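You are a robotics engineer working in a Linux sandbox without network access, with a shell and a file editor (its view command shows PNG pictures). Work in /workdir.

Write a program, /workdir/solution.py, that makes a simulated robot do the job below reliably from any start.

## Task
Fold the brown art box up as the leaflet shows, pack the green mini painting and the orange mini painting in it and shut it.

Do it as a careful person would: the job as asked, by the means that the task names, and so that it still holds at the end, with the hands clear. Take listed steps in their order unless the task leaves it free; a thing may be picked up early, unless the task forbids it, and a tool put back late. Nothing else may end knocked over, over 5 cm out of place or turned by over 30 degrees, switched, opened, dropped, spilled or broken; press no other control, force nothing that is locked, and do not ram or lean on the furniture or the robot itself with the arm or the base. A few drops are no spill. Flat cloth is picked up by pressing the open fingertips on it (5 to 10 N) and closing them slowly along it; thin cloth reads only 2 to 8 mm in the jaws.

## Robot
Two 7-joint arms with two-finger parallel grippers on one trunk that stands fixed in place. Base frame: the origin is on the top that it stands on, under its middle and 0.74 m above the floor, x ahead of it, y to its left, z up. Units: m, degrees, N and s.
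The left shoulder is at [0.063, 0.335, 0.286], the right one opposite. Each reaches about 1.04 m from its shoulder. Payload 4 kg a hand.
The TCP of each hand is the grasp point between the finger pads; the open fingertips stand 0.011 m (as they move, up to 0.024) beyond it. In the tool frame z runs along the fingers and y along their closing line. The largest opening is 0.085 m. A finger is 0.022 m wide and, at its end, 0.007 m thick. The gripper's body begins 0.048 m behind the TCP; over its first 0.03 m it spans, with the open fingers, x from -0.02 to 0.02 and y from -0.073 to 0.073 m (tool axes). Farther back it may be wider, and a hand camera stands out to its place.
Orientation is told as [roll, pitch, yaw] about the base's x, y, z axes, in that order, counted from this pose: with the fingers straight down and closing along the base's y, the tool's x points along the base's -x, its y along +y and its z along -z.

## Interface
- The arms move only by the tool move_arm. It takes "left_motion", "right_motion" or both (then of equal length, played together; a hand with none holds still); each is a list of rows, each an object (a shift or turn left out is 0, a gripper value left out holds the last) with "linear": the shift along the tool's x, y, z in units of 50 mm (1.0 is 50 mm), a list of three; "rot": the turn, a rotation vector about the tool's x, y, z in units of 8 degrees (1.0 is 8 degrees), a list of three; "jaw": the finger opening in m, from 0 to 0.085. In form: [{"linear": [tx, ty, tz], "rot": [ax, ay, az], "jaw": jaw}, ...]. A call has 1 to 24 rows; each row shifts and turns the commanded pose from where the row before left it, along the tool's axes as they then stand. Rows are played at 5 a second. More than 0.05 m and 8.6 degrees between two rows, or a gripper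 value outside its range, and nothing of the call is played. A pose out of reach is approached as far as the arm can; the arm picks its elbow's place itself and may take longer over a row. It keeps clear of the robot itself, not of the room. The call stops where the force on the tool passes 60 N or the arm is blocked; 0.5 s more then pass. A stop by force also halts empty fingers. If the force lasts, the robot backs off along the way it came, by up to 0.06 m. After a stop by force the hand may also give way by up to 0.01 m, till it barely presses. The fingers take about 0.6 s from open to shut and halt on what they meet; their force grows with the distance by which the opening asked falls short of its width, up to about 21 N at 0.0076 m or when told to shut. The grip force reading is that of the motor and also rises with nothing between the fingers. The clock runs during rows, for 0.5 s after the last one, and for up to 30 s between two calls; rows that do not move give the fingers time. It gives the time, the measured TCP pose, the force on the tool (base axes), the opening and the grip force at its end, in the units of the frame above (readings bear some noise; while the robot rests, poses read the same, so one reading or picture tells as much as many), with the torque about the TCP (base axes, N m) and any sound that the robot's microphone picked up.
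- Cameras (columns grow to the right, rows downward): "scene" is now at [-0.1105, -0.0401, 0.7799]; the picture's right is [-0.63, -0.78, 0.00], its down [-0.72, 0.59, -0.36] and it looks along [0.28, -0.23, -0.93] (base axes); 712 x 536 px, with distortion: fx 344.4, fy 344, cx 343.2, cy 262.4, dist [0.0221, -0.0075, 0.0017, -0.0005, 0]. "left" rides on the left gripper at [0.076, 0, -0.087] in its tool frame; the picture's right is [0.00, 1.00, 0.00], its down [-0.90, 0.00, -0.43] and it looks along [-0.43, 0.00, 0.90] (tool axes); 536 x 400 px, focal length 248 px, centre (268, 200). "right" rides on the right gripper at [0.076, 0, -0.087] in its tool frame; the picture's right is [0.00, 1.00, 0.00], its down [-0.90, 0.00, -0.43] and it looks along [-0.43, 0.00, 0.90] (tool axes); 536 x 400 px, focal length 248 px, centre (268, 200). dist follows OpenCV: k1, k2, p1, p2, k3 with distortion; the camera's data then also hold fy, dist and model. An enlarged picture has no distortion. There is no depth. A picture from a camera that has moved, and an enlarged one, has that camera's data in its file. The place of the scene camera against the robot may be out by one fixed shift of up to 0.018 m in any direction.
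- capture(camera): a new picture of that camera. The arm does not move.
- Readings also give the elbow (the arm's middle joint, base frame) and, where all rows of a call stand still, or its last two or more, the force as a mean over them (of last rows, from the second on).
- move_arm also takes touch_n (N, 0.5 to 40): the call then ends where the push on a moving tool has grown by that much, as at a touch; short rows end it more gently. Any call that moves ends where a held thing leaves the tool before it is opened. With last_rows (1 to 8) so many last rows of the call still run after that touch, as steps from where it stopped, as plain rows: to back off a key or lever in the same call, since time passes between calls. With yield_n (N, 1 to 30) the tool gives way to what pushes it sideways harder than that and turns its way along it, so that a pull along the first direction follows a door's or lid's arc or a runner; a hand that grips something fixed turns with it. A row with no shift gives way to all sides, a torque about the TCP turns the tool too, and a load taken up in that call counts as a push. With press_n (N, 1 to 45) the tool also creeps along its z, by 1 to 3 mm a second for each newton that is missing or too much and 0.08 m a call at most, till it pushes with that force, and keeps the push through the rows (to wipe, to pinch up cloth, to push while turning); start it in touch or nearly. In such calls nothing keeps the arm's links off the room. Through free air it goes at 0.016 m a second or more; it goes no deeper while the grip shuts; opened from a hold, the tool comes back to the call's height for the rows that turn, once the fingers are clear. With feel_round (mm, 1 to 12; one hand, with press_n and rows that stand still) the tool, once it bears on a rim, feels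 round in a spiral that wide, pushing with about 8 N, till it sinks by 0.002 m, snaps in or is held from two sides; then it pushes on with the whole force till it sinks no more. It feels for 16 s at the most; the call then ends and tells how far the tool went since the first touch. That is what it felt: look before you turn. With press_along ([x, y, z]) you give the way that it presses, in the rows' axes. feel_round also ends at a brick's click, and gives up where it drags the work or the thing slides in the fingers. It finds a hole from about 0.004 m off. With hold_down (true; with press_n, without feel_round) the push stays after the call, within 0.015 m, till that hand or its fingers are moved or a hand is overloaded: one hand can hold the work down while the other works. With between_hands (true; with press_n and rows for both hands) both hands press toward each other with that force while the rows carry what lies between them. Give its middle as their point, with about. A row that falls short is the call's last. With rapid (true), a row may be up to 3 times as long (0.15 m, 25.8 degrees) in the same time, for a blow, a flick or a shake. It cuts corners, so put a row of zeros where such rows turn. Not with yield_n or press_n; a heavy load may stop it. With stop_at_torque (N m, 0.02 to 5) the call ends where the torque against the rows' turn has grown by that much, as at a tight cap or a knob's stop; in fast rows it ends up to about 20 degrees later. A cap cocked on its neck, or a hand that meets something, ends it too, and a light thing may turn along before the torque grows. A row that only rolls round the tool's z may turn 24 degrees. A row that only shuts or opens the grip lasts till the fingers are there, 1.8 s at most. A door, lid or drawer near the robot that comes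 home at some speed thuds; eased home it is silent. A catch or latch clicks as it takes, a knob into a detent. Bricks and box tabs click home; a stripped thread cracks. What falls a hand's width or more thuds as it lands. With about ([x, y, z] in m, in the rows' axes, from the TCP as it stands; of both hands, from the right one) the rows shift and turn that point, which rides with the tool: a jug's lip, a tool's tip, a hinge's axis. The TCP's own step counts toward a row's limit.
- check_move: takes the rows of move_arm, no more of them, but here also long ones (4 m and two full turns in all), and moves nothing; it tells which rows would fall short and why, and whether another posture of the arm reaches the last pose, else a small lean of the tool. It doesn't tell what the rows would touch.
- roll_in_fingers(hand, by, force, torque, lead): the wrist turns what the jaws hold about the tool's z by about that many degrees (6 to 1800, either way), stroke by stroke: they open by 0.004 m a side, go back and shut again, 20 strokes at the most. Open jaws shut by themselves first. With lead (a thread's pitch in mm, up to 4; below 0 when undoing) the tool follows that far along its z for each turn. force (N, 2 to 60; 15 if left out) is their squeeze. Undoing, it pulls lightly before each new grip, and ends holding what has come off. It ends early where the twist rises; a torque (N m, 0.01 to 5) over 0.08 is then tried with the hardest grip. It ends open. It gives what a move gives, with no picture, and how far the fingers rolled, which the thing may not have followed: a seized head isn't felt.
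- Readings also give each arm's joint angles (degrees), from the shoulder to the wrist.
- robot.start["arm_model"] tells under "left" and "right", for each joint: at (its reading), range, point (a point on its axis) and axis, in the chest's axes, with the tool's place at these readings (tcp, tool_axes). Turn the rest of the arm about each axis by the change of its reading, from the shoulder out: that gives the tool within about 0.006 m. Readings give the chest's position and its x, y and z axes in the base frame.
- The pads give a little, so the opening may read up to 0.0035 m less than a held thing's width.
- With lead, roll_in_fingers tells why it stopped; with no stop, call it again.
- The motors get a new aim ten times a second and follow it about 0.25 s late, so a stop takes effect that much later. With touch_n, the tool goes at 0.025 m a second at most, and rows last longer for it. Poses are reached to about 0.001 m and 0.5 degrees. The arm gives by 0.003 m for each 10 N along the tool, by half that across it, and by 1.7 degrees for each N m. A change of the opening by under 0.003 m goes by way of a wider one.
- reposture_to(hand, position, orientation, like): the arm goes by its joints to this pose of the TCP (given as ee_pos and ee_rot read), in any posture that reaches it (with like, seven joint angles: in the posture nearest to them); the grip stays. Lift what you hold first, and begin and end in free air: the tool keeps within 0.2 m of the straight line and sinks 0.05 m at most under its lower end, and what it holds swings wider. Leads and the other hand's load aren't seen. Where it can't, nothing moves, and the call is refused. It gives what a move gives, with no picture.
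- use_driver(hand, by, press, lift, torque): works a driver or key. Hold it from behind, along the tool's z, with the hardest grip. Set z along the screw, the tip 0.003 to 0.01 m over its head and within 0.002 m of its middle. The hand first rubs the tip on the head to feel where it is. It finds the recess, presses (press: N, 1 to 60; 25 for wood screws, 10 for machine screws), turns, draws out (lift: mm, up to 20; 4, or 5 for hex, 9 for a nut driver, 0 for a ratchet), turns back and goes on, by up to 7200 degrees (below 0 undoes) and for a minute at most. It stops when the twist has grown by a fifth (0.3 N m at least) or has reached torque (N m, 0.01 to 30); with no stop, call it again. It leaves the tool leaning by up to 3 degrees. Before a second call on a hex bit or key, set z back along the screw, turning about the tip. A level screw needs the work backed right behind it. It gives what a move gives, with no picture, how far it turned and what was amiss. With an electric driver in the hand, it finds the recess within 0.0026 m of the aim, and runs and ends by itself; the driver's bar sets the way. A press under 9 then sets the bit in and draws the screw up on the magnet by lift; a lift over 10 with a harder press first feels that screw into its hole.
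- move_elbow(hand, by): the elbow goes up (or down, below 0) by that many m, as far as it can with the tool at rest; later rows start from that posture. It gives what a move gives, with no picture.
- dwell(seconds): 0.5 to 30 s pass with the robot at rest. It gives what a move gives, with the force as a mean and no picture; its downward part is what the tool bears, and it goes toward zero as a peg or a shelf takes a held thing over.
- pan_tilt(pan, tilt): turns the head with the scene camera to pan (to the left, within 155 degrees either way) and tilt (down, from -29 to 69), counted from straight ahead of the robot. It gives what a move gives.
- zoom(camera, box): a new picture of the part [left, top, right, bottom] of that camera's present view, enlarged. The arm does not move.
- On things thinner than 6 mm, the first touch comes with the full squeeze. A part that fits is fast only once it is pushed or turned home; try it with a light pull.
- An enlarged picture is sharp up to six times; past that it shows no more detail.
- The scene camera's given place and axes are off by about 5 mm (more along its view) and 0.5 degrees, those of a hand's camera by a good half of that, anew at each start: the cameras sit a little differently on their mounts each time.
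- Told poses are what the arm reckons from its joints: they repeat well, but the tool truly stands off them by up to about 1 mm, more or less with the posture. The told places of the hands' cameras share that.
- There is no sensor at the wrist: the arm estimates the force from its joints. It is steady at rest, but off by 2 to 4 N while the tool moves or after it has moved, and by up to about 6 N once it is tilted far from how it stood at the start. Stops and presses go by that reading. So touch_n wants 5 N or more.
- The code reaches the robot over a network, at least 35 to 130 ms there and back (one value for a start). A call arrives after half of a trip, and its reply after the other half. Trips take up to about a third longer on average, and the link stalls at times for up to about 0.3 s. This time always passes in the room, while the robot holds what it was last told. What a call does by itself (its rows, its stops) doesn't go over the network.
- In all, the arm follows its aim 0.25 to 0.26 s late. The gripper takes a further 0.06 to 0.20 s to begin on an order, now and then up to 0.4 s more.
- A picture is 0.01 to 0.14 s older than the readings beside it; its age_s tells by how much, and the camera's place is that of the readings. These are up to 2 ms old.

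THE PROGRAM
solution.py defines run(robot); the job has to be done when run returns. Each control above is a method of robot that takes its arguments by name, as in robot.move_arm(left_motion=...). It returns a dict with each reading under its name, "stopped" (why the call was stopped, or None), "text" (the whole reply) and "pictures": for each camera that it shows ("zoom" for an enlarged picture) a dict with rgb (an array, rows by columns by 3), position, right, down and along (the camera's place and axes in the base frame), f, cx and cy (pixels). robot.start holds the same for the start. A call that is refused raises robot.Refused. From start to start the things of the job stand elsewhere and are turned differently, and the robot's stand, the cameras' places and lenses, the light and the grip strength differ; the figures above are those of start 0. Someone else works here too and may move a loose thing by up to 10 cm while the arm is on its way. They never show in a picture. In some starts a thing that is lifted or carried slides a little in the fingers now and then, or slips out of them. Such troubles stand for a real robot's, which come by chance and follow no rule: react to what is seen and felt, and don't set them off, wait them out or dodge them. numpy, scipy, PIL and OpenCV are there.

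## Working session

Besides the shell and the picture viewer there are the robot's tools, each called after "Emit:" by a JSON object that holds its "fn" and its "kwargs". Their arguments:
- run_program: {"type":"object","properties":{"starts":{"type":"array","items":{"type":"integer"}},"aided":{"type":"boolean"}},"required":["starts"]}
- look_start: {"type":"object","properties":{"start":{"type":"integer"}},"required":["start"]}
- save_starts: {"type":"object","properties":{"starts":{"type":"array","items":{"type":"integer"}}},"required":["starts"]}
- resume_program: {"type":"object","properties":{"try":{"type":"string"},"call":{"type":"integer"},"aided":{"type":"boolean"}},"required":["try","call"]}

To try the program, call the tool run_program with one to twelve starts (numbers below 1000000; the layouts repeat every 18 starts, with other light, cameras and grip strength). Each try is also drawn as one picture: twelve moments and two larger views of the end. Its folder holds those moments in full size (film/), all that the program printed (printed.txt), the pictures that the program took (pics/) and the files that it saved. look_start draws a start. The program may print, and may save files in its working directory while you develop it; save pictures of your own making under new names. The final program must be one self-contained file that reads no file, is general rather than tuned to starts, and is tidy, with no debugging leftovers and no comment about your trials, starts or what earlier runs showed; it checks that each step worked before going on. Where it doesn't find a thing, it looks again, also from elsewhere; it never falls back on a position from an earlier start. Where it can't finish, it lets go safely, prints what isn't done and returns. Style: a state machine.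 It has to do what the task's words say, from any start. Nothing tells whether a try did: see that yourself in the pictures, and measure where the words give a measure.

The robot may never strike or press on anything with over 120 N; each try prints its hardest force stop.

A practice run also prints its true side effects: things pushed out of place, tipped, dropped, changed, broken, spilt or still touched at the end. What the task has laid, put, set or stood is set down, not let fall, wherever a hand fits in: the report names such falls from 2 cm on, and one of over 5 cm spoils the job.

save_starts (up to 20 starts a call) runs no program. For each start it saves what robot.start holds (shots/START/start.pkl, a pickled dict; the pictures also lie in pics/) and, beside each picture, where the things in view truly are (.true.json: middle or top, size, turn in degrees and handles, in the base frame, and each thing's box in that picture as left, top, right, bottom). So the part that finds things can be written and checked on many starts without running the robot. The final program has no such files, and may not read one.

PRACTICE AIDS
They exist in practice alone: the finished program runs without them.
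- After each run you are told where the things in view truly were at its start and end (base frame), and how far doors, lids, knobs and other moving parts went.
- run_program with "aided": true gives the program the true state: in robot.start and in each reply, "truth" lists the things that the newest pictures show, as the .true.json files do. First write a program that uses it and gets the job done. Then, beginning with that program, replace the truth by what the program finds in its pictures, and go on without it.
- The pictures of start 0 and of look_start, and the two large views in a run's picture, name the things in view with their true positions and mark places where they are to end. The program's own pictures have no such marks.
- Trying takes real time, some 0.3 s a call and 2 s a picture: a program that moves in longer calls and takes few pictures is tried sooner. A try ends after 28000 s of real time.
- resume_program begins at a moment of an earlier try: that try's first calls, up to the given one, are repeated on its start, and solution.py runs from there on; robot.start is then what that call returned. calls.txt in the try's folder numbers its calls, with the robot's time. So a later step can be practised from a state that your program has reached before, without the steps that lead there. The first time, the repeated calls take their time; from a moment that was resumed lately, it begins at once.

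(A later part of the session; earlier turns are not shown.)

```bash
cd /workdir; cat src/b_vision.py
```

```text
# ---------------------------------------------------------------- the box as a model

CARD = 3.0
PAINTING = np.array([76.0, 51.0, 16.0])


def band(x0, x1, half0, half1=None):
    return [(x0, -half0), (x1, -(half1 or half0)), (x1, half1 or half0), (x0, half0)]


def list_panels():
    """name: (parent, a point of its crease, the way it lies from the crease, its outline when flat)."""
    panels = {
        "floor": (None, (0, 0), 0, band(-66.5, 66.5, 76.5)),
        "front wall": ("floor", (66.5, 0), 0, band(66.5, 109.7, 77)),
        "wall top": ("front wall", (109.7, 0), 0, band(109.7, 116.4, 74)),
        "inner wall": ("wall top", (116.4, 0), 0, band(116.4, 157, 72)),
        "back wall": ("floor", (-66.5, 0), 180, band(-66.5, -109.5, 77)),
        "lid": ("back wall", (-109.5, 0), 180, band(-109.5, -232, 72.5)),
        "flap": ("lid", (-232, 0), 180, band(-232, -268, 67, 55.5)),
    }
    halves = {
        "side": ("floor", (0, 76.5), 90, [(-63.3, 76.5), (63.3, 76.5), (63.3, 119.5), (-63.3, 119.5)]),
        "front ear": ("{} side", (63.3, 0), 0, [(63.3, 80), (118.5, 80), (118.5, 108), (99, 117.3), (63.3, 117.3)]),
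        "back ear": ("{} side", (-63.3, 0), 180,
                     [(-63.3, 80), (-114, 80), (-114, 108), (-94, 117.3), (-63.3, 117.3)]),
        "tab": ("inner wall", (157, 0), 0, [(157, 25), (160.2, 25), (160.2, 59), (157, 59)]),
        "wing": ("lid", (0, 72.3), 90, [(-116.5, 72.3), (-119.7, 81.2), (-130.8, 93.4), (-154.7, 107),
                                        (-213.5, 107), (-226.5, 72.3)]),
    }
    for (hand, side), (name, (parent, crease, way, outline)) in product(SIDE.items(), halves.items()):
        panels[f"{hand} {name}"] = (parent.format(hand), np.multiply(crease, (1, side)), way * side,
                                    np.multiply(outline, (1, side)))
    return panels


PANELS = list_panels()
# The folds of the box once it stands ready to be packed.
OPEN_BOX = {"front wall": 89, "wall top": 83, "inner wall": 96, "back wall": 44, "lid": 3, "flap": 58,
            **{f"{hand} {name}": 89 for hand in SIDE for name in ("side", "front ear", "back ear", "wing")}}


def lineage(name):
    """A panel and all those between it and the floor."""
    return {name} | lineage(PANELS[name][0]) if name else set()


def slabs(folds):
    """The corners of every panel in the box frame, for the fold angles given by name."""
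    placed, corners = {None: (np.eye(3), np.zeros(3))}, {}
    for name, (parent, crease, way, outline) in PANELS.items():
        R, t = placed[parent]
        pivot, bend = np.r_[crease, CARD / 2], turn(folds.get(name, 0) * np.r_[unit(way - 90), 0])
        R, t = placed[name] = R @ bend, t + R @ (pivot - bend @ pivot)
        corners[name] = np.array([(x, y, z) for z in (0, CARD) for x, y in outline]) @ R.T + t
    return corners


# ---------------------------------------------------------------- pictures

MOUNT_ERROR = {"scene": np.repeat([12, 0.5], 3), "left": np.repeat([3, 0.3], 3), "right": np.repeat([3, 0.3], 3)}


class Grid:
    """Square cells on the table, rows along the frame's x and columns along its y."""

    def __init__(self, frame, xs, ys, cell):
        self.frame, self.cell, self.corner = frame, cell, np.array([xs[0], ys[0]], float)
        self.xs, self.ys = (np.arange(a, b + cell / 2, cell) for a, b in (xs, ys))
        self.points = frame.to_base(np.stack(np.meshgrid(self.xs, self.ys, indexing="ij"), -1))

    def index(self, points):
        return (self.frame.to_local(points) - self.corner) / self.cell

    def paint(self, shapes):
        """Which cells lie in the convex hulls of the given sets of points."""
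        mask = np.zeros(self.points.shape[:2], np.uint8)
        for shape in shapes:
            hull = cv2.convexHull(np.round(16 * self.index(shape)[:, ::-1]).astype(np.int32))
            cv2.fillConvexPoly(mask, hull, 1, shift=4)
        return mask

    def look_up(self, image, points):
        i = np.clip(np.round(self.index(points)).astype(int), 0, np.array(image.shape[:2]) - 1)
        return image[i[..., 0], i[..., 1]]


class View:
    """A picture whose colours are logarithms of their share of the table's white."""

    def __init__(self, camera, shot, mounts):
        self.camera, self.shot, self.mounts = camera, shot, mounts
        colour = np.log(np.asarray(shot["rgb"], np.float32) + 6)
        low, high = np.percentile(colour[..., 2], [80, 96])
        self.colour = colour - np.median(colour[(colour[..., 2] >= low) & (colour[..., 2] <= high)], axis=0)

    def place(self, mount=None):
        """The camera's true place and axes, given how it sits on its mount."""
        mount = self.mounts[self.camera] if mount is None else mount
        axes = np.array([self.shot[key] for key in ("right", "down", "along")], float).T
        return 1000 * np.asarray(self.shot["position"], float) + axes @ mount[:3], axes @ turn(mount[3:])

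    def rays(self, points, height=0.0):
        eye, axes = self.place()
        return (np.concatenate([points, np.full(points.shape[:-1] + (1,), height)], -1) - eye) @ axes

    def read(self, points, height=0.0):
        """The colours seen toward a 2-D array of x, y points at one height; NaN outside the picture."""
        rays, shot = self.rays(points, height), self.shot
        x, y = np.moveaxis(rays[..., :2] / np.maximum(rays[..., 2:], 1e-3), -1, 0)
        r2 = np.minimum(x * x + y * y, 3)
        k1, k2, p1, p2, k3 = shot.get("dist", np.zeros(5))
        k = 1 + r2 * (k1 + r2 * (k2 + r2 * k3))
        u = shot["cx"] - 0.5 + shot["f"] * (x * k + 2 * p1 * x * y + p2 * (r2 + 2 * x * x))
        v = shot["cy"] - 0.5 + shot.get("fy", shot["f"]) * (y * k + 2 * p2 * x * y + p1 * (r2 + 2 * y * y))
        u, v = (np.clip(w, -9, 9999).astype(np.float32) for w in (u, v))
        return cv2.remap(self.colour, u, v, cv2.INTER_LINEAR, borderValue=(np.nan,) * 3)

    def shadow(self, points, mount=None):
        """Where points appear on the table's plane."""
        eye = self.place(mount)[0]
        return eye[:2] + (points - eye)[:, :2] * eye[2] / np.maximum(eye[2] - points[:, 2:], 20)


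def tint(colour):
    return colour[..., 0] - colour[..., 2]


def ramp(value, zero, one):
    return np.clip((value - zero) / (one - zero), 0, 1)


def card_likeness(colour):
    """+1 on brown card, -1 off it, 0 where the picture does not tell."""
    t, yellow = tint(colour), colour[..., 1] - colour[..., 2]
    like = ramp(t, 0.25, 0.42) * ramp(t, 1.25, 1.0) * ramp(yellow / np.maximum(t, 0.1), 0.3, 0.45)
    return np.nan_to_num((2 * like - 1) * ramp(colour[..., 0], -1.7, -1.3))


# ---------------------------------------------------------------- finding the box


def silhouette(view, box, folds):
    return [view.shadow(box.to_base(corners)) for corners in slabs(folds).values()]


def search_box(view, guess, folds, span, yaw_span):
    """The coarse pose, within the spans, whose silhouette best matches the card in the picture."""
    cell, ring = 4.0, np.ones((9, 9), np.uint8)
    best = (-np.inf, guess)
    for yaw in np.arange(-yaw_span, yaw_span + 1, 3):
        frame = guess.child(yaw=yaw)
        inside = Grid(frame, (-340, 220), (-180, 180), cell).paint(silhouette(view, frame, folds))
        kernel = 2.0 * inside - cv2.dilate(inside, ring) - 0.7 * cv2.erode(inside, ring)
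        grid = Grid(frame, (-340 - span, 220 + span), (-180 - span, 180 + span), cell)
        card = card_likeness(view.read(grid.points)).astype(np.float32)
        score = cv2.matchTemplate(card, kernel.astype(np.float32), cv2.TM_CCORR) / np.abs(kernel).sum()
        at = np.array(np.unravel_index(score.argmax(), score.shape))
        if score.max() > best[0]:
            best = (score.max(), frame.child(*(at * cell - span)))
    return best[1]


def outline(view, box, folds, skip):
    """Points of the model (box frame) that lie on its silhouette, with their outward directions."""
    points, normals, corners = [], [], slabs(folds)
    shapes = dict(zip(corners, silhouette(view, box, folds)))
    for name, shape in shapes.items():
        hull = cv2.convexHull(shape.astype(np.float32), returnPoints=False).ravel()
        for i, j in zip(hull, np.roll(hull, -1)):
            along = shape[j] - shape[i]
            length = np.linalg.norm(along)
            if length > 9 and name not in skip:
                normal = np.array([along[1], -along[0]]) / length
                normal *= np.sign(normal @ (shape[i] - shape.mean(0)))
                shares = np.linspace(3, length - 3, int(length / 4))[:, None] / length
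                points += list(corners[name][i] + shares * (corners[name][j] - corners[name][i]))
                normals += [normal] * len(shares)
    points, normals = np.array(points), np.array(normals)
    grid = Grid(box, (-400, 260), (-230, 230), 1.0)
    mask, seen = grid.paint(shapes.values()), view.shadow(box.to_base(points))
    free = ~np.any([grid.look_up(mask, seen + d * normals) for d in (2, 4, 7)], axis=0)
    return points[free], normals[free]


def match_outline(view, box, folds, skip, reach):
    """Pairs outline points with the card's edge seen near them; also counts the points in sight."""
    points, normals = outline(view, box, folds, skip)
    seen = view.shadow(box.to_base(points))
    offsets = np.arange(-reach - 3, reach + 3.1, 0.5)
    lines = seen[:, None] + offsets[:, None] * normals[:, None]
    colour = np.mean([view.read(lines + d * normals[:, None, ::-1] * (1, -1)) for d in (-1.3, 0, 1.3)], axis=0)
    in_sight = np.isfinite(colour).all((1, 2)) & (np.nan_to_num(colour[:, -1, 0]) > -1.3)
    profile = np.clip(np.nan_to_num(tint(colour)), 0, 0.7)
    kernel = np.array([[1, 2, 2, 3, 3, 2, 0, -2, -3, -3, -2, -2, -1]], np.float32) / 13
    step = cv2.filter2D(profile, -1, kernel)[:, 6:-6]
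    row, i = np.arange(len(step)), (step * (1 - 0.3 * np.abs(offsets[6:-6]) / reach))[:, 1:-1].argmax(1) + 1
    before, peak, after = step[row, i - 1], step[row, i], step[row, i + 1]
    found = offsets[6 + i] + 0.25 * np.clip((after - before) / np.maximum(2 * peak - before - after, 1e-6), -2, 2)
    good = in_sight & (peak > 0.17) & (np.abs(found) < reach - 0.6)
    return points[good], normals[good], view.rays((seen + found[:, None] * normals)[good]), in_sight.sum()


def fit_box(views, box, folds, skip=(), calibrate=False):
    """Refine the box's pose, and if asked the cameras' mounts, on the silhouette's edges.

    Returns the pose and the share of the outline in sight that agrees with it.
    """
    cameras = sorted({view.camera for view in views}) if calibrate else []
    mounts, start = views[0].mounts, box
    for reach in (10, 5, 3):
        matches = [match_outline(view, box, folds, skip, reach) for view in views]
        if sum(len(match[0]) for match in matches) < 25:
            return box, 0.0

        def misses(x):
            frame, found = Frame(*x[:3]), []
            tried = {**mounts, **dict(zip(cameras, x[3:].reshape(-1, 6)))}
            for view, (points, normals, rays, _) in zip(views, matches):
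                eye, axes = view.place(tried[view.camera])
                rays = rays @ axes.T
                edge = eye[:2] - rays[:, :2] * eye[2] / rays[:, 2:]
                found.append(np.sum((view.shadow(frame.to_base(points), tried[view.camera]) - edge) * normals, 1))
            return np.concatenate(found)

        def cost(x):
            miss = misses(x) / (reach / 5)
            priors = [x[3 + 6 * i:9 + 6 * i] / MOUNT_ERROR[camera] for i, camera in enumerate(cameras)]
            return np.concatenate([0.5 * np.sign(miss) * np.sqrt(np.log1p(miss ** 2)),
                                   (x[:3] - [start.x, start.y, start.yaw]) / 20, *priors])

        x = least_squares(cost, np.concatenate([[box.x, box.y, box.yaw], *[mounts[c] for c in cameras]]),
                          x_scale="jac", max_nfev=25).x
        box = Frame(*x[:3])
        mounts.update(zip(cameras, x[3:].reshape(-1, 6)))
    return box, np.sum(np.abs(misses(x)) < 1.5) / max(sum(match[3] for match in matches), 1)


def fold_angle(view, box, folds, name, angles):
    """The first of the angles at which that panel's silhouette matches the picture about as well as at any."""
    grid = Grid(box, (-400, 260), (-200, 200), 1.0)
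    card = card_likeness(view.read(grid.points))
    score = np.array([np.sum(card * grid.paint(silhouette(view, box, {**folds, name: a}))) for a in angles])
    return float(angles[np.argmax(score > score.max() - 6)])


# ---------------------------------------------------------------- finding the paintings and the table

# How each flower differs from its white margin, in red and in blue, each less green.
HUES = {"green": np.array([-0.15, -0.06]), "orange": np.array([0.11, -0.14])}


def painting_scores(colour, hue, cell, yaw):
    """For every cell: how much it looks like the middle of a canvas with that flower, and how sharp its rim is."""
    cells = np.arange(-int(52 / cell), int(52 / cell) + 1) * cell
    local = Frame(yaw=yaw).to_local(np.stack(np.meshgrid(cells, cells, indexing="ij"), -1))
    depth = np.min(PAINTING[:2] / 2 - np.abs(local), axis=-1)
    margin, blur = (depth > 1.5) & (depth < 7), max(2.0, cell)

    def mean(image, weight):
        return cv2.filter2D(np.ascontiguousarray(image, np.float32), -1, (weight / weight.sum()).astype(np.float32))

    chroma = colour[..., [0, 2]] - colour[..., 1:2]
    flower = mean(chroma, np.linalg.norm(local / (22, 15), axis=-1) < 1) - mean(chroma, margin)
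    strength = flower @ HUES[hue] / (HUES[hue] @ HUES[hue])
    off_hue = np.linalg.norm(flower - strength[..., None] * HUES[hue], axis=-1)
    white = ramp(np.ptp(colour, axis=-1), 0.4, 0.2) * ramp(colour[..., 2], -0.9, -0.5)
    clean = np.min([mean(white, margin & (local @ unit(a) > 10)) for a in range(0, 360, 90)], axis=0)
    light = np.clip(colour[..., 2], np.median(colour[..., 2]) - 0.5, None)
    rim = mean(light, ramp(np.abs(depth - blur), blur, 0)) - mean(light, ramp(np.abs(depth + blur), blur, 0))
    return ramp(strength, 0.2, 0.55) * ramp(strength, 2.2, 1.6) * ramp(off_hue, 0.11, 0.06) * ramp(clean, 0.5, 0.8), rim


def find_painting(view, hue, grid, height=PAINTING[2]):
    """The painting's pose (x along its long side) if the picture shows it within the grid."""
    def best(grid, yaws):
        colour, found = np.nan_to_num(view.read(grid.points, height), nan=-3), []
        for yaw in yaws:
            likeness, rim = painting_scores(colour, hue, grid.cell, yaw)
            score = likeness * np.clip(rim, 0, 0.6)
            at = np.unravel_index(score.argmax(), score.shape)
            found.append((score[at], Frame(*grid.points[at], grid.frame.yaw + yaw)))
        return max(found, key=lambda entry: entry[0])

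    score, pose = best(grid, range(-90, 90, 12))
    if score > 0.04:
        score, pose = best(Grid(pose, (-62, 62), (-62, 62), 1.0), np.arange(-12, 12.1, 1.5))
    return pose if score > 0.09 else None


def table_edges(view):
    """The x of the table's front edge and the y of its right edge."""
    grid = Grid(BASE, (-40, 700), (-1000, 500), 2.0)
    colour = view.read(grid.points)
    light = cv2.GaussianBlur(colour[..., 2], (0, 0), 1)
    top = np.nan_to_num(ramp(np.abs(tint(colour)), 0.2, 0.1) * ramp(light, -0.6, -0.35))
    drop = np.nan_to_num(ramp(light[:-6] - light[6:], 0.1, 0.8)) * top[:-6]
    front = np.argmax(cv2.GaussianBlur(drop.sum(1), (0, 0), 1.5).ravel() * (grid.xs[3:-3] > 250)) + 3
    drop = (np.nan_to_num(ramp(light[:, 6:] - light[:, :-6], 0.1, 0.5)) * top[:, 6:])[:front]
    right = np.argmax(cv2.GaussianBlur(drop.sum(0), (0, 0), 1.5).ravel() * (grid.ys[3:-3] < -250)) + 3
    return grid.xs[front], grid.ys[right]


def clutter(view, grid, known):
    """Cells under coloured things that are larger than a painting and not among the known shapes."""
    colour = np.nan_to_num(view.read(grid.points))
    coloured = (colour.max(-1) - colour.min(-1) > 0.45) & ~cv2.dilate(grid.paint(known), np.ones((9, 9))).astype(bool)
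    coloured = cv2.morphologyEx(coloured.astype(np.uint8), cv2.MORPH_OPEN, np.ones((3, 3)))
    count, labels, stats, _ = cv2.connectedComponentsWithStats(coloured)
    return coloured & (stats[:, cv2.CC_STAT_AREA] * grid.cell ** 2 > 2 * PAINTING[0] * PAINTING[1])[labels]
```

```bash
cd /workdir; cat src/c_bench.py; cat src/d_fold.py
```

```text
# ---------------------------------------------------------------- looking at the work

REST = {"left": BASE.tip(400, 380, 250, attitude(0), 85), "right": BASE.tip(420, -560, 250, attitude(0), 85)}
POSTS = [((0, 0), 62), (SHOULDER["left"], 52), (SHOULDER["right"], 52)]
CLUTTER_HEIGHT = 60.0


def painting_points(painting):
    return painting.to_base(np.array(list(product((-0.5, 0, 0.5), repeat=2))) * PAINTING[:2])


def at_heights(points, heights):
    return np.array([(x, y, z) for z in heights for x, y in points]).reshape(-1, 3)


class Bench:
    """Knows where the table, the box and the paintings are, and keeps that up to date by looking."""

    def __init__(self, robot):
        self.robot, self.arms = robot, Arms(robot)
        self.mounts = {camera: np.zeros(6) for camera in MOUNT_ERROR}
        self.box, self.folds, self.paintings, self.finished = None, {}, {}, set()
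        self.front_edge = self.right_edge = None
        self.sites = {}
        self.clutter = np.empty((0, 2))
        self.posts = np.array([middle + radius * unit(a) for middle, radius in POSTS for a in range(0, 360, 20)])

    def look(self, camera):
        shot = dict(self.arms.take(self.robot.capture(camera=camera))["pictures"][camera])
        shot["position"] = np.asarray(shot["position"], float) + self.arms.bias.get(camera, 0) / 1000
        return View(camera, shot, self.mounts)

    def look_down(self, hand, x, y, camera):
        """A picture by a hand's camera from high over a point of the table, or as near it as is handy."""
        arm = np.array([x, y]) - SHOULDER[hand]
        lean = np.degrees(np.arcsin(max(0, 285 - np.linalg.norm(arm)) / 334))
        arm *= min(1, 650 / np.linalg.norm(arm))
        self.arms.travel(190, **{hand: BASE.tip(*SHOULDER[hand] + arm, 220, attitude(camera, lean, bearing(arm)), 85)})
        return self.look(hand)

    def rest(self, *hands):
        self.arms.travel(200, **{hand: REST[hand] for hand in hands or SIDE
                                 if np.linalg.norm(self.arms.aim[hand].p - REST[hand].p) > 5})

    def stand_by(self, poses):
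        """Take hands to their waiting places beside the box, turned about as in the poses."""
        places = {"left": (340, self.box.y + 260), "right": (420, self.box.y - 200)}
        self.arms.travel(170, **{hand: BASE.tip(*places[hand], 150, attitude(bearing(pose.R[:, 0])))
                                 for hand, pose in poses.items()})

    def withdraw(self):
        """Get the left hand out of the right one's way."""
        if self.arms.aim["left"].p[1] < self.box.y + 250:
            for hand in ("right", "left"):
                self.stand_by({hand: self.arms.aim[hand]})

    def fit(self, views, skip=(), calibrate=False):
        """The box's pose from the views, searched for more widely if it is not where it was; or None."""
        for span, yaw_span in ((0, 0), (40, 9), (160, 45)):
            guess = search_box(views[0], self.box, self.folds, span, yaw_span) if span else self.box
            box, agreement = fit_box(views, guess, self.folds, skip)
            if calibrate and agreement > 0.25:
                box, agreement = fit_box(views, box, self.folds, skip, calibrate)
            if agreement > 0.6:
                return box
        return None

    def inspect(self, x=0, panels=None):
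        """Find the box anew from over its point x, and measure the folds of the panels (name: range)."""
        panels = panels or {}
        unsure = [name for name in PANELS if lineage(name) & set(panels)]
        self.withdraw()
        for camera, y in ((-90, 10), (90, -10), (0, 0)):
            view = self.look_down("right", *self.box.to_base([x, y]), camera)
            for _ in range(2):
                box = self.fit([view], unsure)
                for name, (low, high) in panels.items():
                    self.folds[name] = fold_angle(view, box or self.box, self.folds, name, np.arange(low, high + 1))
                if box:
                    self.box = box
                    return view
        raise Trouble("the box was not found")

    def find_loose(self, hue):
        """Search the table for a painting, from one viewpoint after another."""
        grid = Grid(BASE, (-60, self.front_edge + 20), (self.right_edge - 20, 400), 2.0)
        for y in (None, -200, 100, -450, -650):
            view = self.look("scene") if y is None else self.look_down("right", 370, y, 0)
            found = find_painting(view, hue, grid) or find_painting(self.look("scene"), hue, grid)
            if found:
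                self.paintings[hue] = found
                return found
            self.rest("left")
        raise Trouble(f"the {hue} painting was not found")

    def obstacles(self, but, box, folds):
        """Points on everything that a hand must keep clear of, but for one painting."""
        points = [at_heights(self.clutter, (20, CLUTTER_HEIGHT)), at_heights(self.posts, range(10, 340, 30))]
        points += [at_heights(painting_points(painting), [PAINTING[2]]) for hue, painting in self.paintings.items()
                   if hue != but and np.linalg.norm(painting.origin - box.origin) > 70]
        for corners in slabs(folds).values():
            if corners[:, 2].max() > 3 * CARD:
                face = corners[len(corners) // 2:]
                points += [box.to_base(np.linspace(a, b, 9)) for a, b in zip(face, np.roll(face, 1, 0))]
        return np.concatenate(points)


# ---------------------------------------------------------------- folding

Hold = namedtuple("Hold", "hand x y R")
Crease = namedtuple("Crease", "hand hinge length hold squeeze tilt", defaults=[12, 0])

SIDE_HOLD = {hand: Hold(hand, 10, 44 * side, attitude(80 * side, 17, 80 * side)) for hand, side in SIDE.items()}
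BACK_HOLD = Hold("left", -40, 0, attitude(180, 26, 180))
MIDDLE_HOLD = Hold("right", 8, -10, attitude(-45, 36, -45))

# The panels that are lifted off the table by their free edge; each hinge's x points at that edge.
CREASES = {
    "left side": Crease("left", (0, 76.5, 90), 43, SIDE_HOLD["right"], 10),
    "right side": Crease("right", (0, -76.5, -90), 43, SIDE_HOLD["left"], 9),
    "flap": Crease("left", (-232, 0, 180), 36, Hold("right", -140, 0, attitude(0, 22, 0))),
    "left wing": Crease("left", (-175, 72.3, 90), 34.7, Hold("right", -160, -35, attitude(-45, 25, -35))),
    "right wing": Crease("right", (-168, -72.3, -90), 34.7, Hold("left", -175, 36, attitude(80, 17, 80)), 9, -22),
}

# Rolling the front wall up: its angle, the inner wall's bend, the finger's place on that and the hand's lean.
CURL = [(0, 0, 35, 26), (15, 5, 35, 26), (30, 10, 35, 26), (45, 12, 35, 26), (60, 12, 33, 26), (75, 12, 30, 26),
        (88, 15, 25, 26), (89, 35, 22, 26), (89, 55, 20, 27), (89, 75, 18, 29), (89, 95, 18, 32),
        (89, 110, 18, 35), (89, 125, 18, 37), (89, 135, 18, 38)]
# Shutting the jaws over the front wall and the inner wall: the hand's lean and its opening.
GATHER = [(48, 70), (48, 58), (48, 48), (42, 44), (36, 41), (28, 37), (20, 33), (14, 30), (8, 27), (0, 24)]
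# Rocking the inner wall home: the hand's lean, the opening expected and the opening asked for.
ROCK = [(-5, 21, 21), (-10, 18, 18), (-10, 16, 10), (-6, 14, 6), (-3, 12, 2), (0, 10, 0), (3, 10, 0), (0, 10, 0),
        (-3, 10, 4), (0, 10, 6)]
# Pushing the upright lid over: its slope and the finger's distance from its hinge.
TIP_OVER = [(80, 98), (75, 90), (70, 80), (65, 70), (60, 60), (55, 52), (50, 45), (45, 40), (40, 36)]

FRONT_HINGE, BACK_HINGE, LID_HINGE = np.array([(66.5, 1.5), (-66.5, 1.5), (-66.5, 44.5)])
WALL_MIDDLE = 63.2


class Folder(Bench):
    """The motions that move, fold and shut the box. Card springs back, so folds are overbent and held a while."""

    def on_card(self, hold, above):
        return self.box.tip(hold.x, hold.y, CARD + tip_sag(hold.R) + above, hold.R)

    def approach(self, left, right, height=100):
        """Bring the hands to the box one after the other and already turned, so that they cannot meet."""
        self.stand_by({"left": left, "right": right})
        self.arms.travel(height, left=left)
        self.arms.travel(height, right=right)

    def press(self, hold, force):
        """Pin the card to the table with shut fingers that already stand over the place."""
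        self.arms.go(hold.hand, self.on_card(hold, 2), *[self.on_card(hold, -force * GIVE * k) for k in (0.4, 0.7, 1)])
        if not 0.4 < self.arms.lag(hold.hand)[2] / (force * GIVE) < 1.6:
            raise Trouble("the card was not felt where it should lie")

    def drag(self, shift):
        """Slide the flat blank along under a fingertip, which slips ahead of it a little."""
        x, y = (20, 0) - 0.15 * shift @ self.box.R[:2, :2]
        arm = self.box.to_base([x, y]) + np.minimum(0, shift * (1, 0)) - SHOULDER["right"]
        lean = np.clip((330 - np.linalg.norm(arm)) / 5, 0, 35)
        hold = Hold("right", x, y, attitude(-90 - self.box.yaw, lean, -self.box.yaw))
        self.arms.travel(60, right=self.on_card(hold, 30))
        self.press(hold, 13)
        end = self.arms.aim["right"]._replace(p=self.arms.aim["right"].p + np.r_[1.1 * shift, 0])
        self.arms.go("right", end, step=12)
        self.arms.go("right", raised(end, 40))

    def swing(self, angle):
        """Turn the flat blank about its lid by nudging the edge of a front ear."""
        def finger(share, clearance, height=0.0):
            return swung(self.box, share * angle).tip(80, -np.sign(angle) * (117.3 + SHUT_HALF + clearance),
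                                                      tip_sag(R) + 0.3 + height, R)

        arm = self.box.to_base([80, -np.sign(angle) * 125]) - SHOULDER["right"]
        R = attitude(0, np.clip((330 - np.linalg.norm(arm)) / 5, 0, 35), 0)
        self.arms.travel(60, right=finger(0, 8, 25))
        self.arms.go("right", finger(0, 8), finger(0, 3), step=12)
        self.arms.go("right", *[finger(share, 0) for share in np.linspace(0, 1, 6)], step=8)
        self.arms.go("right", finger(1, 6), finger(1, 6, 40))

    def crease(self, name, over, extra):
        """Lift a flat panel by its edge, get behind it and bend it to the angle `over` and `extra` mm more."""
        hand, hinge, length, hold, squeeze, tilt = CREASES[name]
        frame, go = self.box.child(*hinge), self.arms.go

        def finger(x, z, lean=0):
            R = turn(tilt * X) @ attitude(0, lean)
            return frame.tip(x, 0, z + 6.5 * abs(unit(tilt)[1]), R, inner_edge=True)

        def on_edge(angle):
            push = (min(angle / 80, 0.3) * unit(angle + 90) - unit(angle)) * (squeeze, 0.7 * squeeze)
            return finger(*length * unit(angle) + push - (0, 0.5))

        def on_back(angle, radius, depth=0):
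            point = (0, 1.5) + radius * unit(angle) + (1.5 - depth) * unit(angle - 90)
            return finger(*point, np.clip((angle - 60) / 3, 0, 15))

        self.approach(**{hand: finger(length + 8, 60), hold.hand: self.on_card(hold, 60)})
        self.press(hold, 40)
        if self.folds.get(name, 0) < 15:
            go(hand, finger(length + 8, 8))
            go(hand, finger(length + 8, -0.5), finger(length - squeeze, -0.5), step=5)
            for angles in np.array_split(np.arange(5, 56, 5), 2):
                go(hand, *map(on_edge, angles))
            go(hand, finger(0.6 * length + 4, 0.8 * length), finger(length + 6, 0.6 * length), step=15)
        sweep = [finger(length * unit(a)[0] - 1, max(3, length * unit(a)[1] - 11)) for a in range(25, 66, 10)]
        bend = [on_back(a, length - 10) for a in range(78, min(143, int(over)), 8)]
        go(hand, finger(length + 6, 3), step=15)
        go(hand, *sweep, *bend, on_back(over, length - 7), on_back(over, length - 7, extra))
        self.arms.wait(5)
        go(hand, *bend[::-1], finger(length - 10, 70))

    def fold_ears(self, hand, ends):
        """Sweep ears (+1 front, -1 back) inward and squeeze them against their side wall."""
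        def jaws(x, y, opening, z=24):
            return self.box.tip(x * end, (y + opening / 2) * SIDE[hand], z, attitude(0, lean), opening)

        def on_ear(angle, radius=33, opening=52, z=24):
            cos, sin = unit(angle)
            allowance = 18 * np.tan(np.radians(lean)) * ramp(angle, 120, 90)
            return jaws(63.3 + FINGER_HALF + radius * cos + 1.5 * sin + allowance,
                        76.5 - radius * sin + 1.5 * cos + 12.5 * ramp(angle, 100, 80), opening, z)

        hold = SIDE_HOLD[OTHER[hand]]
        for end in ends:
            lean = 18 if (hand, end) == ("right", -1) else 0
            if end == ends[0]:
                self.approach(**{hand: on_ear(-52, z=70), hold.hand: self.on_card(hold, 60)})
                self.press(hold, 24)
            sweep = [on_ear(a) for a in range(-40, 81, 15)] + [on_ear(92, 33, 48), on_ear(104, 34, 44)]
            squeeze = [jaws(50.3, 79.5 - opening, opening) for opening in (35, 30, 25, 21, 16, 16)]
            self.arms.go(hand, on_ear(-52, z=70), on_ear(-52))
            self.arms.go(hand, *sweep, on_ear(115, 36, 44), jaws(50.3, 45, 41), *squeeze)
            self.arms.wait(4)
            self.arms.go(hand, jaws(50.3, 63.5, 16, 70), step=12)

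    def curl_front(self):
        """From under its overhanging end, roll the front wall up and the inner wall over it."""
        def finger(wall, bend, radius, lean):
            hinge = FRONT_HINGE + 43.2 * unit(wall) + 6.7 * unit(wall + min(90, 0.8 * bend))
            out = unit(wall + bend - 90)
            x, z = hinge + radius * unit(wall + bend) + out * (1.5 + FINGER_HALF * abs(out @ unit(-lean)))
            return self.box.tip(x, -15, z, attitude(0, lean))

        before = self.box.tip(182, -15, 40, attitude(0, 35))
        self.approach(self.on_card(BACK_HOLD, 60), before)
        self.press(BACK_HOLD, 32)
        self.arms.go("right", raised(before, -60))
        self.arms.go("right", finger(-16, 0, 35, 26), step=15)
        self.arms.go("right", *[finger(*stage) for stage in CURL], step=8)
        self.arms.wait(3)
        self.arms.go("right", *[finger(*stage) for stage in CURL[-2:-7:-1]],
                     self.box.tip(80, 0, 120, attitude(0, 20)), step=12)

    def astride_front(self, z, opening, box=None):
        return (box or self.box).tip(WALL_MIDDLE, 0, z, attitude(-90), opening)

    def gather_front(self):
        """Take the curled front wall and inner wall between the jaws and shut them on each other."""
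        def outer_tip_at(x, z, lean, opening):
            x, z = (x, z) - opening / 2 * unit(-lean)
            return self.box.tip(x, 0, z, attitude(-90, lean), opening)

        self.approach(self.on_card(BACK_HOLD, 60), outer_tip_at(135, 45, 45, 85), 130)
        self.press(BACK_HOLD, 32)
        self.arms.go("right", outer_tip_at(105, 18, 45, 85))
        self.arms.go("right", outer_tip_at(68.3, 22, 48, 85), step=10)
        self.arms.go("right", *[outer_tip_at(68.3, 22, *stage) for stage in GATHER], swing=4)
        for lean, opening, jaw in ROCK:
            pose = outer_tip_at(*(68, 45) - 26 * unit(90 - lean), lean, opening)._replace(jaw=jaw)
            self.arms.go("right", pose, pose, swing=3)
        self.arms.go("right", self.astride_front(22, 30))

    def click_tabs(self):
        """Pinch the double wall and push it down; returns whether the tabs were heard to click."""
        self.arms.sounds = ""
        self.arms.go("right", self.astride_front(22, 30))
        self.pinch_front(22)
        self.arms.go("right", self.astride_front(9, 9)._replace(jaw=0), step=1.5)
        self.arms.go("right", self.astride_front(22, 9)._replace(jaw=None))
        self.arms.go("right", self.astride_front(22, 25))
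        self.arms.go("right", self.astride_front(60, 25))
        self.arms.go("right", self.box.tip(62, 0, 60, attitude(-90)))
        self.arms.go("right", self.box.tip(62, 0, 49, attitude(-90)))
        self.arms.go("right", self.box.tip(62, 0, 37, attitude(-90)), step=3)
        return "click" in self.arms.sounds

    def pinch_front(self, z):
        self.arms.go("right", self.astride_front(z, 9)._replace(jaw=0))
        if not 6 < self.arms.opening("right") < 15:
            raise Trouble("the front wall was not felt between the fingers")

    def slide(self, goal):
        """Slide the tray over the table by its front wall."""
        self.arms.travel(100, right=self.astride_front(70, 30))
        self.arms.go("right", self.astride_front(18, 30))
        self.pinch_front(18)
        self.arms.go("right", self.astride_front(18, 9, goal)._replace(jaw=0), step=12, swing=3)
        self.box = goal
        self.arms.go("right", self.astride_front(18, 30))
        self.arms.go("right", self.astride_front(70, 30))

    def lift_back(self):
        """Draw the lid up by its flap, which bends the back wall's crease rather than the lid's."""
        def on_flap(angle, opening, out=0):
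            lean = max(0, angle + max(70, 90 - angle / 2) - 90)
            x, z = BACK_HINGE + 165.5 * unit(180 - angle) + (12 + out) * unit(90 - lean)
            return self.box.tip(x, 30, z, attitude(90, lean), opening)

        self.arms.go("left", on_flap(0, 70, 50), on_flap(0, 70))
        self.arms.go("left", on_flap(0, 3)._replace(jaw=0))
        if not 1.5 < self.arms.opening("left") < 8:
            raise Trouble("the flap was not felt between the fingers")
        angles = [*range(3, 25, 3), *range(28, 69, 4)]
        self.arms.go("left", *[on_flap(angle, 3)._replace(jaw=0) for angle in angles])
        self.arms.wait(3)
        self.arms.go("left", *[on_flap(angle, 3)._replace(jaw=0) for angle in range(64, 35, -4)])
        self.arms.go("left", on_flap(36, 40))
        self.arms.go("left", on_flap(36, 40, 45), self.box.tip(-255, 20, 150, attitude(90)))

    def behind_lid(self, angle, camera, y, below=25):
        """Shut fingers just behind the lid's upper edge, with the back wall at that angle."""
        x, z = BACK_HINGE + 166 * unit(180 - angle)
        return self.box.tip(x - 1.5 - (FINGER_HALF if camera == 180 else SHUT_HALF), y, z - below, attitude(camera))

    def stand_back(self):
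        """Raise the back wall, with the lid, till it stands against the ears."""
        flat = self.folds.get("back wall", 0) < 18
        first = self.box.tip(-232, 30, 70, attitude(90), 70) if flat else self.box.tip(-255, 20, 150, attitude(90))
        self.approach(first, self.on_card(MIDDLE_HOLD, 60), 100 if flat else 170)
        self.press(MIDDLE_HOLD, 28)
        if flat:
            self.lift_back()
        self.arms.go("left", self.box.tip(-255, 20, 45, attitude(90)))
        self.arms.go("left", *[self.behind_lid(angle, 90, 20) for angle in range(25, 101, 5)])
        self.arms.wait(4)
        self.arms.go("left", *[self.behind_lid(angle, 90, 20) for angle in (85, 70, 50, 40)],
                     self.behind_lid(40, 90, 20, -70))

    def shut_lid(self):
        """The left hand lowers the lid while the right one steers the flap in behind the front wall."""
        def on_wall(above):
            return self.box.tip(72.1, 0, 43.3 + above, attitude(0, 35))

        def on_lid(slope, radius=36, depth=0):
            x, z = LID_HINGE + radius * unit(slope) + (1.5 - depth) * unit(slope + 90)
            return self.box.tip(x - FINGER_HALF, 0, z, attitude(180))

        def tucker(x, z):
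            return self.box.tip(x, 0, z, attitude(0, 15), inner_edge=True)

        def on_flap(slope, bend, radius=23, out=0):
            x, z = LID_HINGE + 122.5 * unit(slope) + radius * unit(slope - bend) + (1.5 + out) * unit(slope - bend + 90)
            return tucker(x, max(z, 50))

        go, move = self.arms.go, self.arms.move
        self.approach(self.box.tip(-215, 0, 180, attitude(180)), on_wall(35), 170)
        move({"left": [self.box.tip(-215, 0, 85, attitude(180))], "right": [on_wall(4)]})
        go("right", on_wall(-7), step=3)
        go("left", *[self.behind_lid(angle, 180, 0, 22) for angle in range(40, 96, 5)])
        go("left", *[on_lid(*stage) for stage in TIP_OVER])
        go("right", on_wall(10), tucker(95, 60), tucker(95, 110), step=10)
        go("left", on_lid(34, depth=0.5), on_lid(28, depth=1))
        go("right", on_flap(28, 50, 25, 5), on_flap(28, 60), step=10)
        go("right", *[on_flap(28, bend) for bend in range(65, 106, 5)])
        slopes = range(27, 10, -1)
        move({"left": [on_lid(slope, depth=1.5 if slope > 17 else 2) for slope in slopes],
              "right": [on_flap(slope, 105 - 1.5 * max(0, 18 - slope)) for slope in slopes]})
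        go("right", tucker(75, 52), tucker(80, 80), step=10)
        go("left", on_lid(5, depth=2), on_lid(0, depth=3), step=1)
        if self.arms.lag("left")[2] > 5:
            raise Trouble("the lid did not go down")
        go("right", tucker(45, 70), tucker(45, 55), step=10)
        go("right", tucker(45, 44), step=2)
        self.arms.wait(4)
        move({"left": [on_lid(0, depth=-30)], "right": [tucker(45, 80)]}, step=8)
```

```bash
cd /workdir; cat src/e_carry.py; cat src/z_dbg.py; cat dev/mk.sh dev/build.sh
```

```text
# ---------------------------------------------------------------- carrying the paintings

# A grip closes across the painting once that is turned by `turn`, and leans along it.
Grip = namedtuple("Grip", "hand turn camera lean")
PACKING_GRIPS = [Grip(hand, by, camera, lean) for lean, camera, by, hand
                 in product((0, 15, 30), (0, 180), (0, 180), SIDE)]
PARKING_GRIPS = PACKING_GRIPS + [Grip(hand, by, camera, lean) for lean, by, camera, hand
                                 in product((0, 15, 30, 40), (0, 180, 90, 270), (0, 180), SIDE)
                                 if lean > 30 or by % 180]
LOW_CARRY, HIGH_CARRY = 19.0, 54.0
TRAY = [((-68, -78), (68, 78))]
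SLOTS = {"green": -29, "orange": 30}
AGAINST_WALL = -38


def room_gap(room, points):
    """The least distance of points from a room, which is a list of (frame, rectangles)."""
    return min(gap(frame.to_local(points), blocks) for frame, blocks in room)


def grip_size(grip):
    """The painting's size along and across the closing line."""
    return PAINTING[:2] if grip.turn % 180 else PAINTING[1::-1]


def grip_pose(grip, painting, rise=0.0, jaw=85):
    R = attitude(grip.camera, grip.lean)
    z = 3 + abs(R[2, 0]) * FINGER_HALF + rise
    return painting.child(yaw=grip.turn).tip(0, 0, z, R, grip_size(grip)[0])._replace(jaw=jaw)


class Carrier(Folder):
    """Chooses grips and moves the paintings, low over the table."""

    def handy(self, hand, pose):
        """A quick guess at whether the arm can take that pose."""
        wrist = pose.p - WRIST * pose.R[:, 2] - np.r_[SHOULDER[hand], 286]
        return 255 < np.linalg.norm(wrist) < 715 and abs(self.arms.polar(hand, pose)[3]) < 160

    def free_grips(self, grips, painting, obstacles):
        near = min(SIDE, key=lambda hand: np.linalg.norm(painting.origin[:2] - SHOULDER[hand]))
        for grip in sorted(grips, key=lambda grip: grip.hand != near):
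            poses = [grip_pose(grip, painting, rise) for rise in (0, 45, 90)]
            if all(self.handy(grip.hand, pose) and hand_gap(pose, obstacles) > 5 for pose in poses):
                yield grip

    def carry_way(self, grip, painting, goal, obstacles, tray):
        """The way from over the painting to over the goal, rising for the tray's walls; None if it is not clear."""
        start, end = (grip_pose(grip, frame, LOW_CARRY, 0) for frame in (painting, goal))
        held, half = grip_pose(grip, Frame(yaw=-grip.turn)), grip_size(grip)[::-1] / 2
        way = []
        for pose in [start] + self.arms.fill(start, self.arms.route(grip.hand, end, 0, start), 20, 8):
            if tray:
                pose = raised(pose, (HIGH_CARRY - LOW_CARRY) * ramp(gap(tray.to_local(pose.p[None, :2]), TRAY), 100, 65))
            near = obstacles[np.abs(obstacles - pose.p).max(1) < 260]
            if (not self.handy(grip.hand, pose) or hand_gap(pose._replace(jaw=2 * half[1]), near) < 4
                    or gap((near - pose.p) @ pose.R @ held.R.T + held.p, [((*-half, 0), (*half, PAINTING[2]))]) < 2):
                return None
            way.append(pose)
        return way

    def can_carry(self, grip, painting, goal, obstacles, tray):
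        return (self.carry_way(grip, painting, goal, obstacles, tray)
                and self.arms.can_reach(grip.hand, grip_pose(grip, painting), grip_pose(grip, goal), height=170))

    def plan_packing(self, hue, painting, box):
        """A grip that takes a painting from there into the open box, and its place in it; or None."""
        obstacles = self.obstacles(hue, box, OPEN_BOX)
        for grip in self.free_grips(PACKING_GRIPS, painting, obstacles):
            slot = box.child(-3, SLOTS[hue], -grip.turn)
            if self.can_carry(grip, painting, slot, obstacles, box):
                return grip, slot
        return None

    def plan_parking(self, hue, room):
        """A grip and the nearest free spot outside the room from which the painting can later be packed."""
        painting, obstacles = self.paintings[hue], self.obstacles(hue, self.box, self.folds)
        grips = list(self.free_grips(PARKING_GRIPS, painting, obstacles))
        cells = Grid(BASE, (110, self.front_edge - 55), (self.right_edge + 48, 350), 20).points.reshape(-1, 2)
        cells = [cell for cell in cells if room_gap(room, cell[None]) > 40
                 and np.linalg.norm(obstacles[:, :2] - cell, axis=1).min() > 60]
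        spots = sorted(product(cells, (0, -45, 45, -90, 90)),
                       key=lambda spot: np.linalg.norm(spot[0] - painting.origin[:2]) + 0.3 * abs(spot[1])
                       + 1.5 * max(0, 220 - spot[0][0]))
        for cell, by in spots:
            spot = Frame(*cell, painting.yaw + by)
            if room_gap(room, painting_points(spot)) > 20 and self.plan_packing(hue, spot, self.sites["pack"]):
                for grip in self.free_grips(grips, spot, obstacles):
                    if self.can_carry(grip, painting, spot, obstacles, self.tray()):
                        return grip, spot
        raise Trouble(f"the {hue} painting cannot be moved out of the way")

    def tray(self):
        """The box's pose if its walls stand."""
        return self.box if self.folds.get("left side", 0) > 20 else None

    def hover(self, hue, grip):
        """Look at the painting from just over it; returns whether it still lies where the plan has it."""
        meant = self.paintings[hue]
        self.arms.travel(170, **{grip.hand: grip_pose(grip, meant, 95)})
        seen = find_painting(self.look(grip.hand), hue, Grid(meant, (-170, 170), (-170, 170), 2.0))
        seen = seen or self.find_loose(hue)
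        self.paintings[hue] = Frame(seen.x, seen.y, meant.yaw + wrap(seen.yaw - meant.yaw, 180))
        return (np.linalg.norm(seen.origin - meant.origin) < 15 and abs(wrap(seen.yaw - meant.yaw, 180)) < 10
                and np.linalg.norm(self.arms.aim[grip.hand].p - grip_pose(grip, meant, 95).p) < 5)

    def check_hold(self, hue, grip):
        if abs(self.arms.opening(grip.hand) - grip_size(grip)[0] + 0.5) > 3.5:
            raise Trouble(f"the {hue} painting is not between the fingers")

    def lower_load(self, grip, place, floor):
        """Lower the held painting till it touches; returns whether that was at the height of the floor."""
        self.arms.go(grip.hand, grip_pose(grip, place, floor + 15, 0), step=15, touch_n=7)
        if self.arms.aim[grip.hand].p[2] < grip_pose(grip, place, floor + 16).p[2]:
            self.arms.go(grip.hand, grip_pose(grip, place, floor - 6, 0), step=2, touch_n=6)
        return self.arms.pose(grip.hand).p[2] < grip_pose(grip, place, floor + 9).p[2]

    def carry(self, hue, grip, goal, floor=0.0):
        """Pick the painting up and set it down at the goal, or back again if something is in the way there."""
        hand, painting, arms = grip.hand, self.paintings[hue], self.arms
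        way = self.carry_way(grip, painting, goal, self.obstacles(hue, self.box, self.folds), self.tray())
        if not way:
            raise Trouble(f"the way of the {hue} painting is not clear")
        arms.go(hand, grip_pose(grip, painting, 16))
        if arms.go(hand, grip_pose(grip, painting), step=5, touch_n=9):
            raise Trouble(f"a finger met something at the {hue} painting")
        arms.go(hand, grip_pose(grip, painting, jaw=0))
        self.check_hold(hue, grip)
        arms.carrying = hand
        arms.go(hand, *way, step=20)
        self.check_hold(hue, grip)
        arrived = self.lower_load(grip, goal, floor)
        if not arrived:
            arms.go(hand, *way[::-1], step=20)
            self.lower_load(grip, painting, 0)
        self.paintings[hue] = goal if arrived else painting
        arms.carrying = None
        loose = arms.aim[hand]._replace(jaw=grip_size(grip)[0] + 7)
        arms.go(hand, loose)
        arms.go(hand, raised(loose, 20), step=8)
        arms.go(hand, raised(loose, 70))
        if not arrived:
            raise Trouble(f"something lies where the {hue} painting should go")

    def nudge(self, grip, y_from, y_to):
        """Push a packed painting toward a side wall with shut fingers."""
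        R = attitude(grip.camera, grip.lean)
        behind = -np.sign(y_to - y_from) * (PAINTING[1] / 2 + SHUT_HALF)

        def finger(y, height):
            return self.box.tip(-3, y + behind, CARD + 3 + tip_sag(R) + height, R)

        self.arms.go(grip.hand, finger(y_from - np.sign(y_to - y_from) * 8, 55))
        self.arms.go(grip.hand, finger(y_from - np.sign(y_to - y_from) * 8, 0), step=20)
        self.arms.go(grip.hand, finger(y_to, 0), step=3)
        self.arms.go(grip.hand, finger(y_from, 0), finger(y_from, 70), step=25)




# ================================================================ DEV ONLY
import json as _json, pickle as _pickle, base64 as _b64, traceback as _tb, time as _time
np.set_printoptions(precision=1, suppress=True, linewidth=200)
STOP = None; RESUME = None; HOOK = None
def LOG(*a):
    with open('log.txt', 'a') as f: print(*a, file=f)
class Spy:
    def __init__(s, robot):
        s.r = robot; s.start = robot.start; s.Refused = robot.Refused; s.truth = {}; s.now = {}; s.n = 0; s.calls = 0; s.t = 0; s.job = None
        s.note(robot.start)
    def where(s):
        return '>'.join(f"{f.name}:{f.lineno}" for f in _tb.extract_stack()[:-2] if f.name not in ('move', 'go', 'call', 'note', 'run', '_run', 'state', '<module>', 'take') and 'solution' in f.filename)
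    def note(s, r):
        s.t = r.get('time_s', s.t)
        if r.get('pictures') and r.get('truth') is not None:
            s.now = {t['name'].replace('brown art box ', ''): t for t in r['truth']}; s.truth.update(s.now)
        if r.get('heard'): LOG('   heard', r['heard'], s.where())
        if r.get('stopped'): LOG('   stopped', r['stopped'][:90], s.where())
        if 'out of reach' in r['text']: LOG('   >>', [l[:200] for l in r['text'].split('\n') if 'reach' in l], s.where())
        return r
    def angles(s):
        b = s.now.get('brown art box'); sw = {'l': 'r', 'r': 'l'}
        name = lambda k: ''.join(sw.get(w[0], w[0]) if w in ('left', 'right') else w[0] for w in k.split())
        o = ' '.join(f"{name(k)}={v['now']:.0f}" for k, v in sorted(s.now.items()) if 'now' in v and abs(v['now']) > 0.5)
        o += f" box {b['centre'][0]*1000:.0f},{b['centre'][1]*1000:.0f},{b['yaw']-90:.0f} t{b['tilt']}" if b else ''
        for h in ('green', 'orange'):
            t = s.now.get(h + ' mini painting')
            if t: o += f" {h[0]}({t['centre'][0]*1000:.0f},{t['centre'][1]*1000:.0f},{t['centre'][2]*1000:.0f},{wrap(t['yaw']-90,180):.0f},t{t['tilt']})"
        return o
    def __getattr__(s, k):
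        f = getattr(s.r, k)
        def call(**kw):
            r = s.note(f(**kw)); s.calls += 1
            if k in ('move_arm', 'dwell') and s.job:
                with open('moves.txt', 'a') as o:
                    print(s.calls, round(s.t), s.where(), *[f"| {h[0]} {np.array(r[h+'_ee_pos'])*1000} F{np.array(r[h+'_wrist_force'])} w{r[h+'_grip_width']*1000:.1f}" for h in SIDE], file=o)
            if k in ('capture', 'zoom'):
                s.n += 1; (c, p), = r['pictures'].items()
                _json.dump({'where': s.where(), 'call': s.calls, 'cam': c, 'position': [float(v) for v in p['position']], 'truth': r.get('truth'), 't': s.t}, open(f'note_{s.n:03d}.json', 'w'))
            return r
        return call
class _Stop(BaseException): pass
_run, _Job = run, Job
def run(robot):
    global Job
    spy = Spy(robot); first = [None]
    class Job(_Job):
        def __init__(j, r):
            _Job.__init__(j, r); spy.job = j
            if RESUME:
                d = _pickle.loads(_b64.b64decode(RESUME)); first[0] = d.pop('state'); a = d.pop('arms')
                fr = lambda v: Frame(*v); j.__dict__.update(d); j.box = j.box and fr(j.box)
                j.paintings = {k: fr(v) for k, v in j.paintings.items()}; j.sites = {k: fr(v) for k, v in j.sites.items()}
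                j.arms.bias, j.arms.sounds = a; j.arms.aim = {h: j.arms.pose(h) for h in SIDE}
        def inspect(j, *a, **k):
            v = _Job.inspect(j, *a, **k); P = (a[1] if len(a) > 1 else None) or {}
            LOG(f"   saw {j.box.x:.1f},{j.box.y:.1f},{j.box.yaw:.1f}", *[f"{n}={j.folds[n]:.0f}" for n in P], '| true', spy.angles()); return v
        def carry(j, hue, grip, goal, **k):
            LOG('   carry', hue, grip, j.paintings[hue], '->', goal, '| true', spy.angles()); return _Job.carry(j, hue, grip, goal, **k)
        def drag(j, d): LOG('   drag', d); _Job.drag(j, d)
        def swing(j, d): LOG('   swing', round(d, 1)); _Job.swing(j, d)
    def wrapped(name):
        def state(j):
            if first[0]:
                n, first[0] = first[0], None
                if HOOK: HOOK(j, spy)
                return n
            tup = lambda f: f and (f.x, f.y, f.yaw)
            d = {k: v for k, v in j.__dict__.items() if k not in ('robot', 'arms')}
            d.update(state=name, box=tup(j.box), paintings={k: tup(v) for k, v in j.paintings.items()}, sites={k: tup(v) for k, v in j.sites.items()}, arms=(j.arms.bias, j.arms.sounds))
            _pickle.dump(d, open(f'state_{spy.calls:04d}.pkl', 'wb'))
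            LOG(f'{name} call {spy.calls} t {spy.t:.0f}')
            if name == STOP: raise _Stop
            try: nxt = getattr(_Job, name)(j)
            except Exception as e: LOG('   TROUBLE', repr(e)); raise
            if name == 'survey': LOG('   edges', j.front_edge, j.right_edge, {k: v for k, v in j.sites.items()}, j.paintings, j.mounts)
            if name == 'calibrate_left': LOG('   bias', j.arms.bias['left'], j.mounts['left'])
            return nxt
        return state
    for name in STATES: setattr(Job, name, wrapped(name))
    try: _run(spy)
    except _Stop: print('stopped at', STOP)
    LOG('end t', round(spy.t))
#!/bin/bash
# usage: dev/mk.sh [STOP] [state pickle]  : build the debug version
cd /workdir; cat src/[a-f]_*.py src/z_dbg.py > solution.py
[ -n "$1" ] && [ "$1" != - ] && echo "STOP='$1'" >> solution.py
[ -n "$2" ] && echo "RESUME='$(base64 -w0 $2)'" >> solution.py
python3 -m py_compile solution.py
#!/bin/bash
# usage: dev/build.sh parts... [< body]
cd /workdir; (for f in "$@"; do if [ $f = - ]; then cat; else cat src/$f*.py; fi; done) > solution.py; python3 -m py_compile solution.py
```

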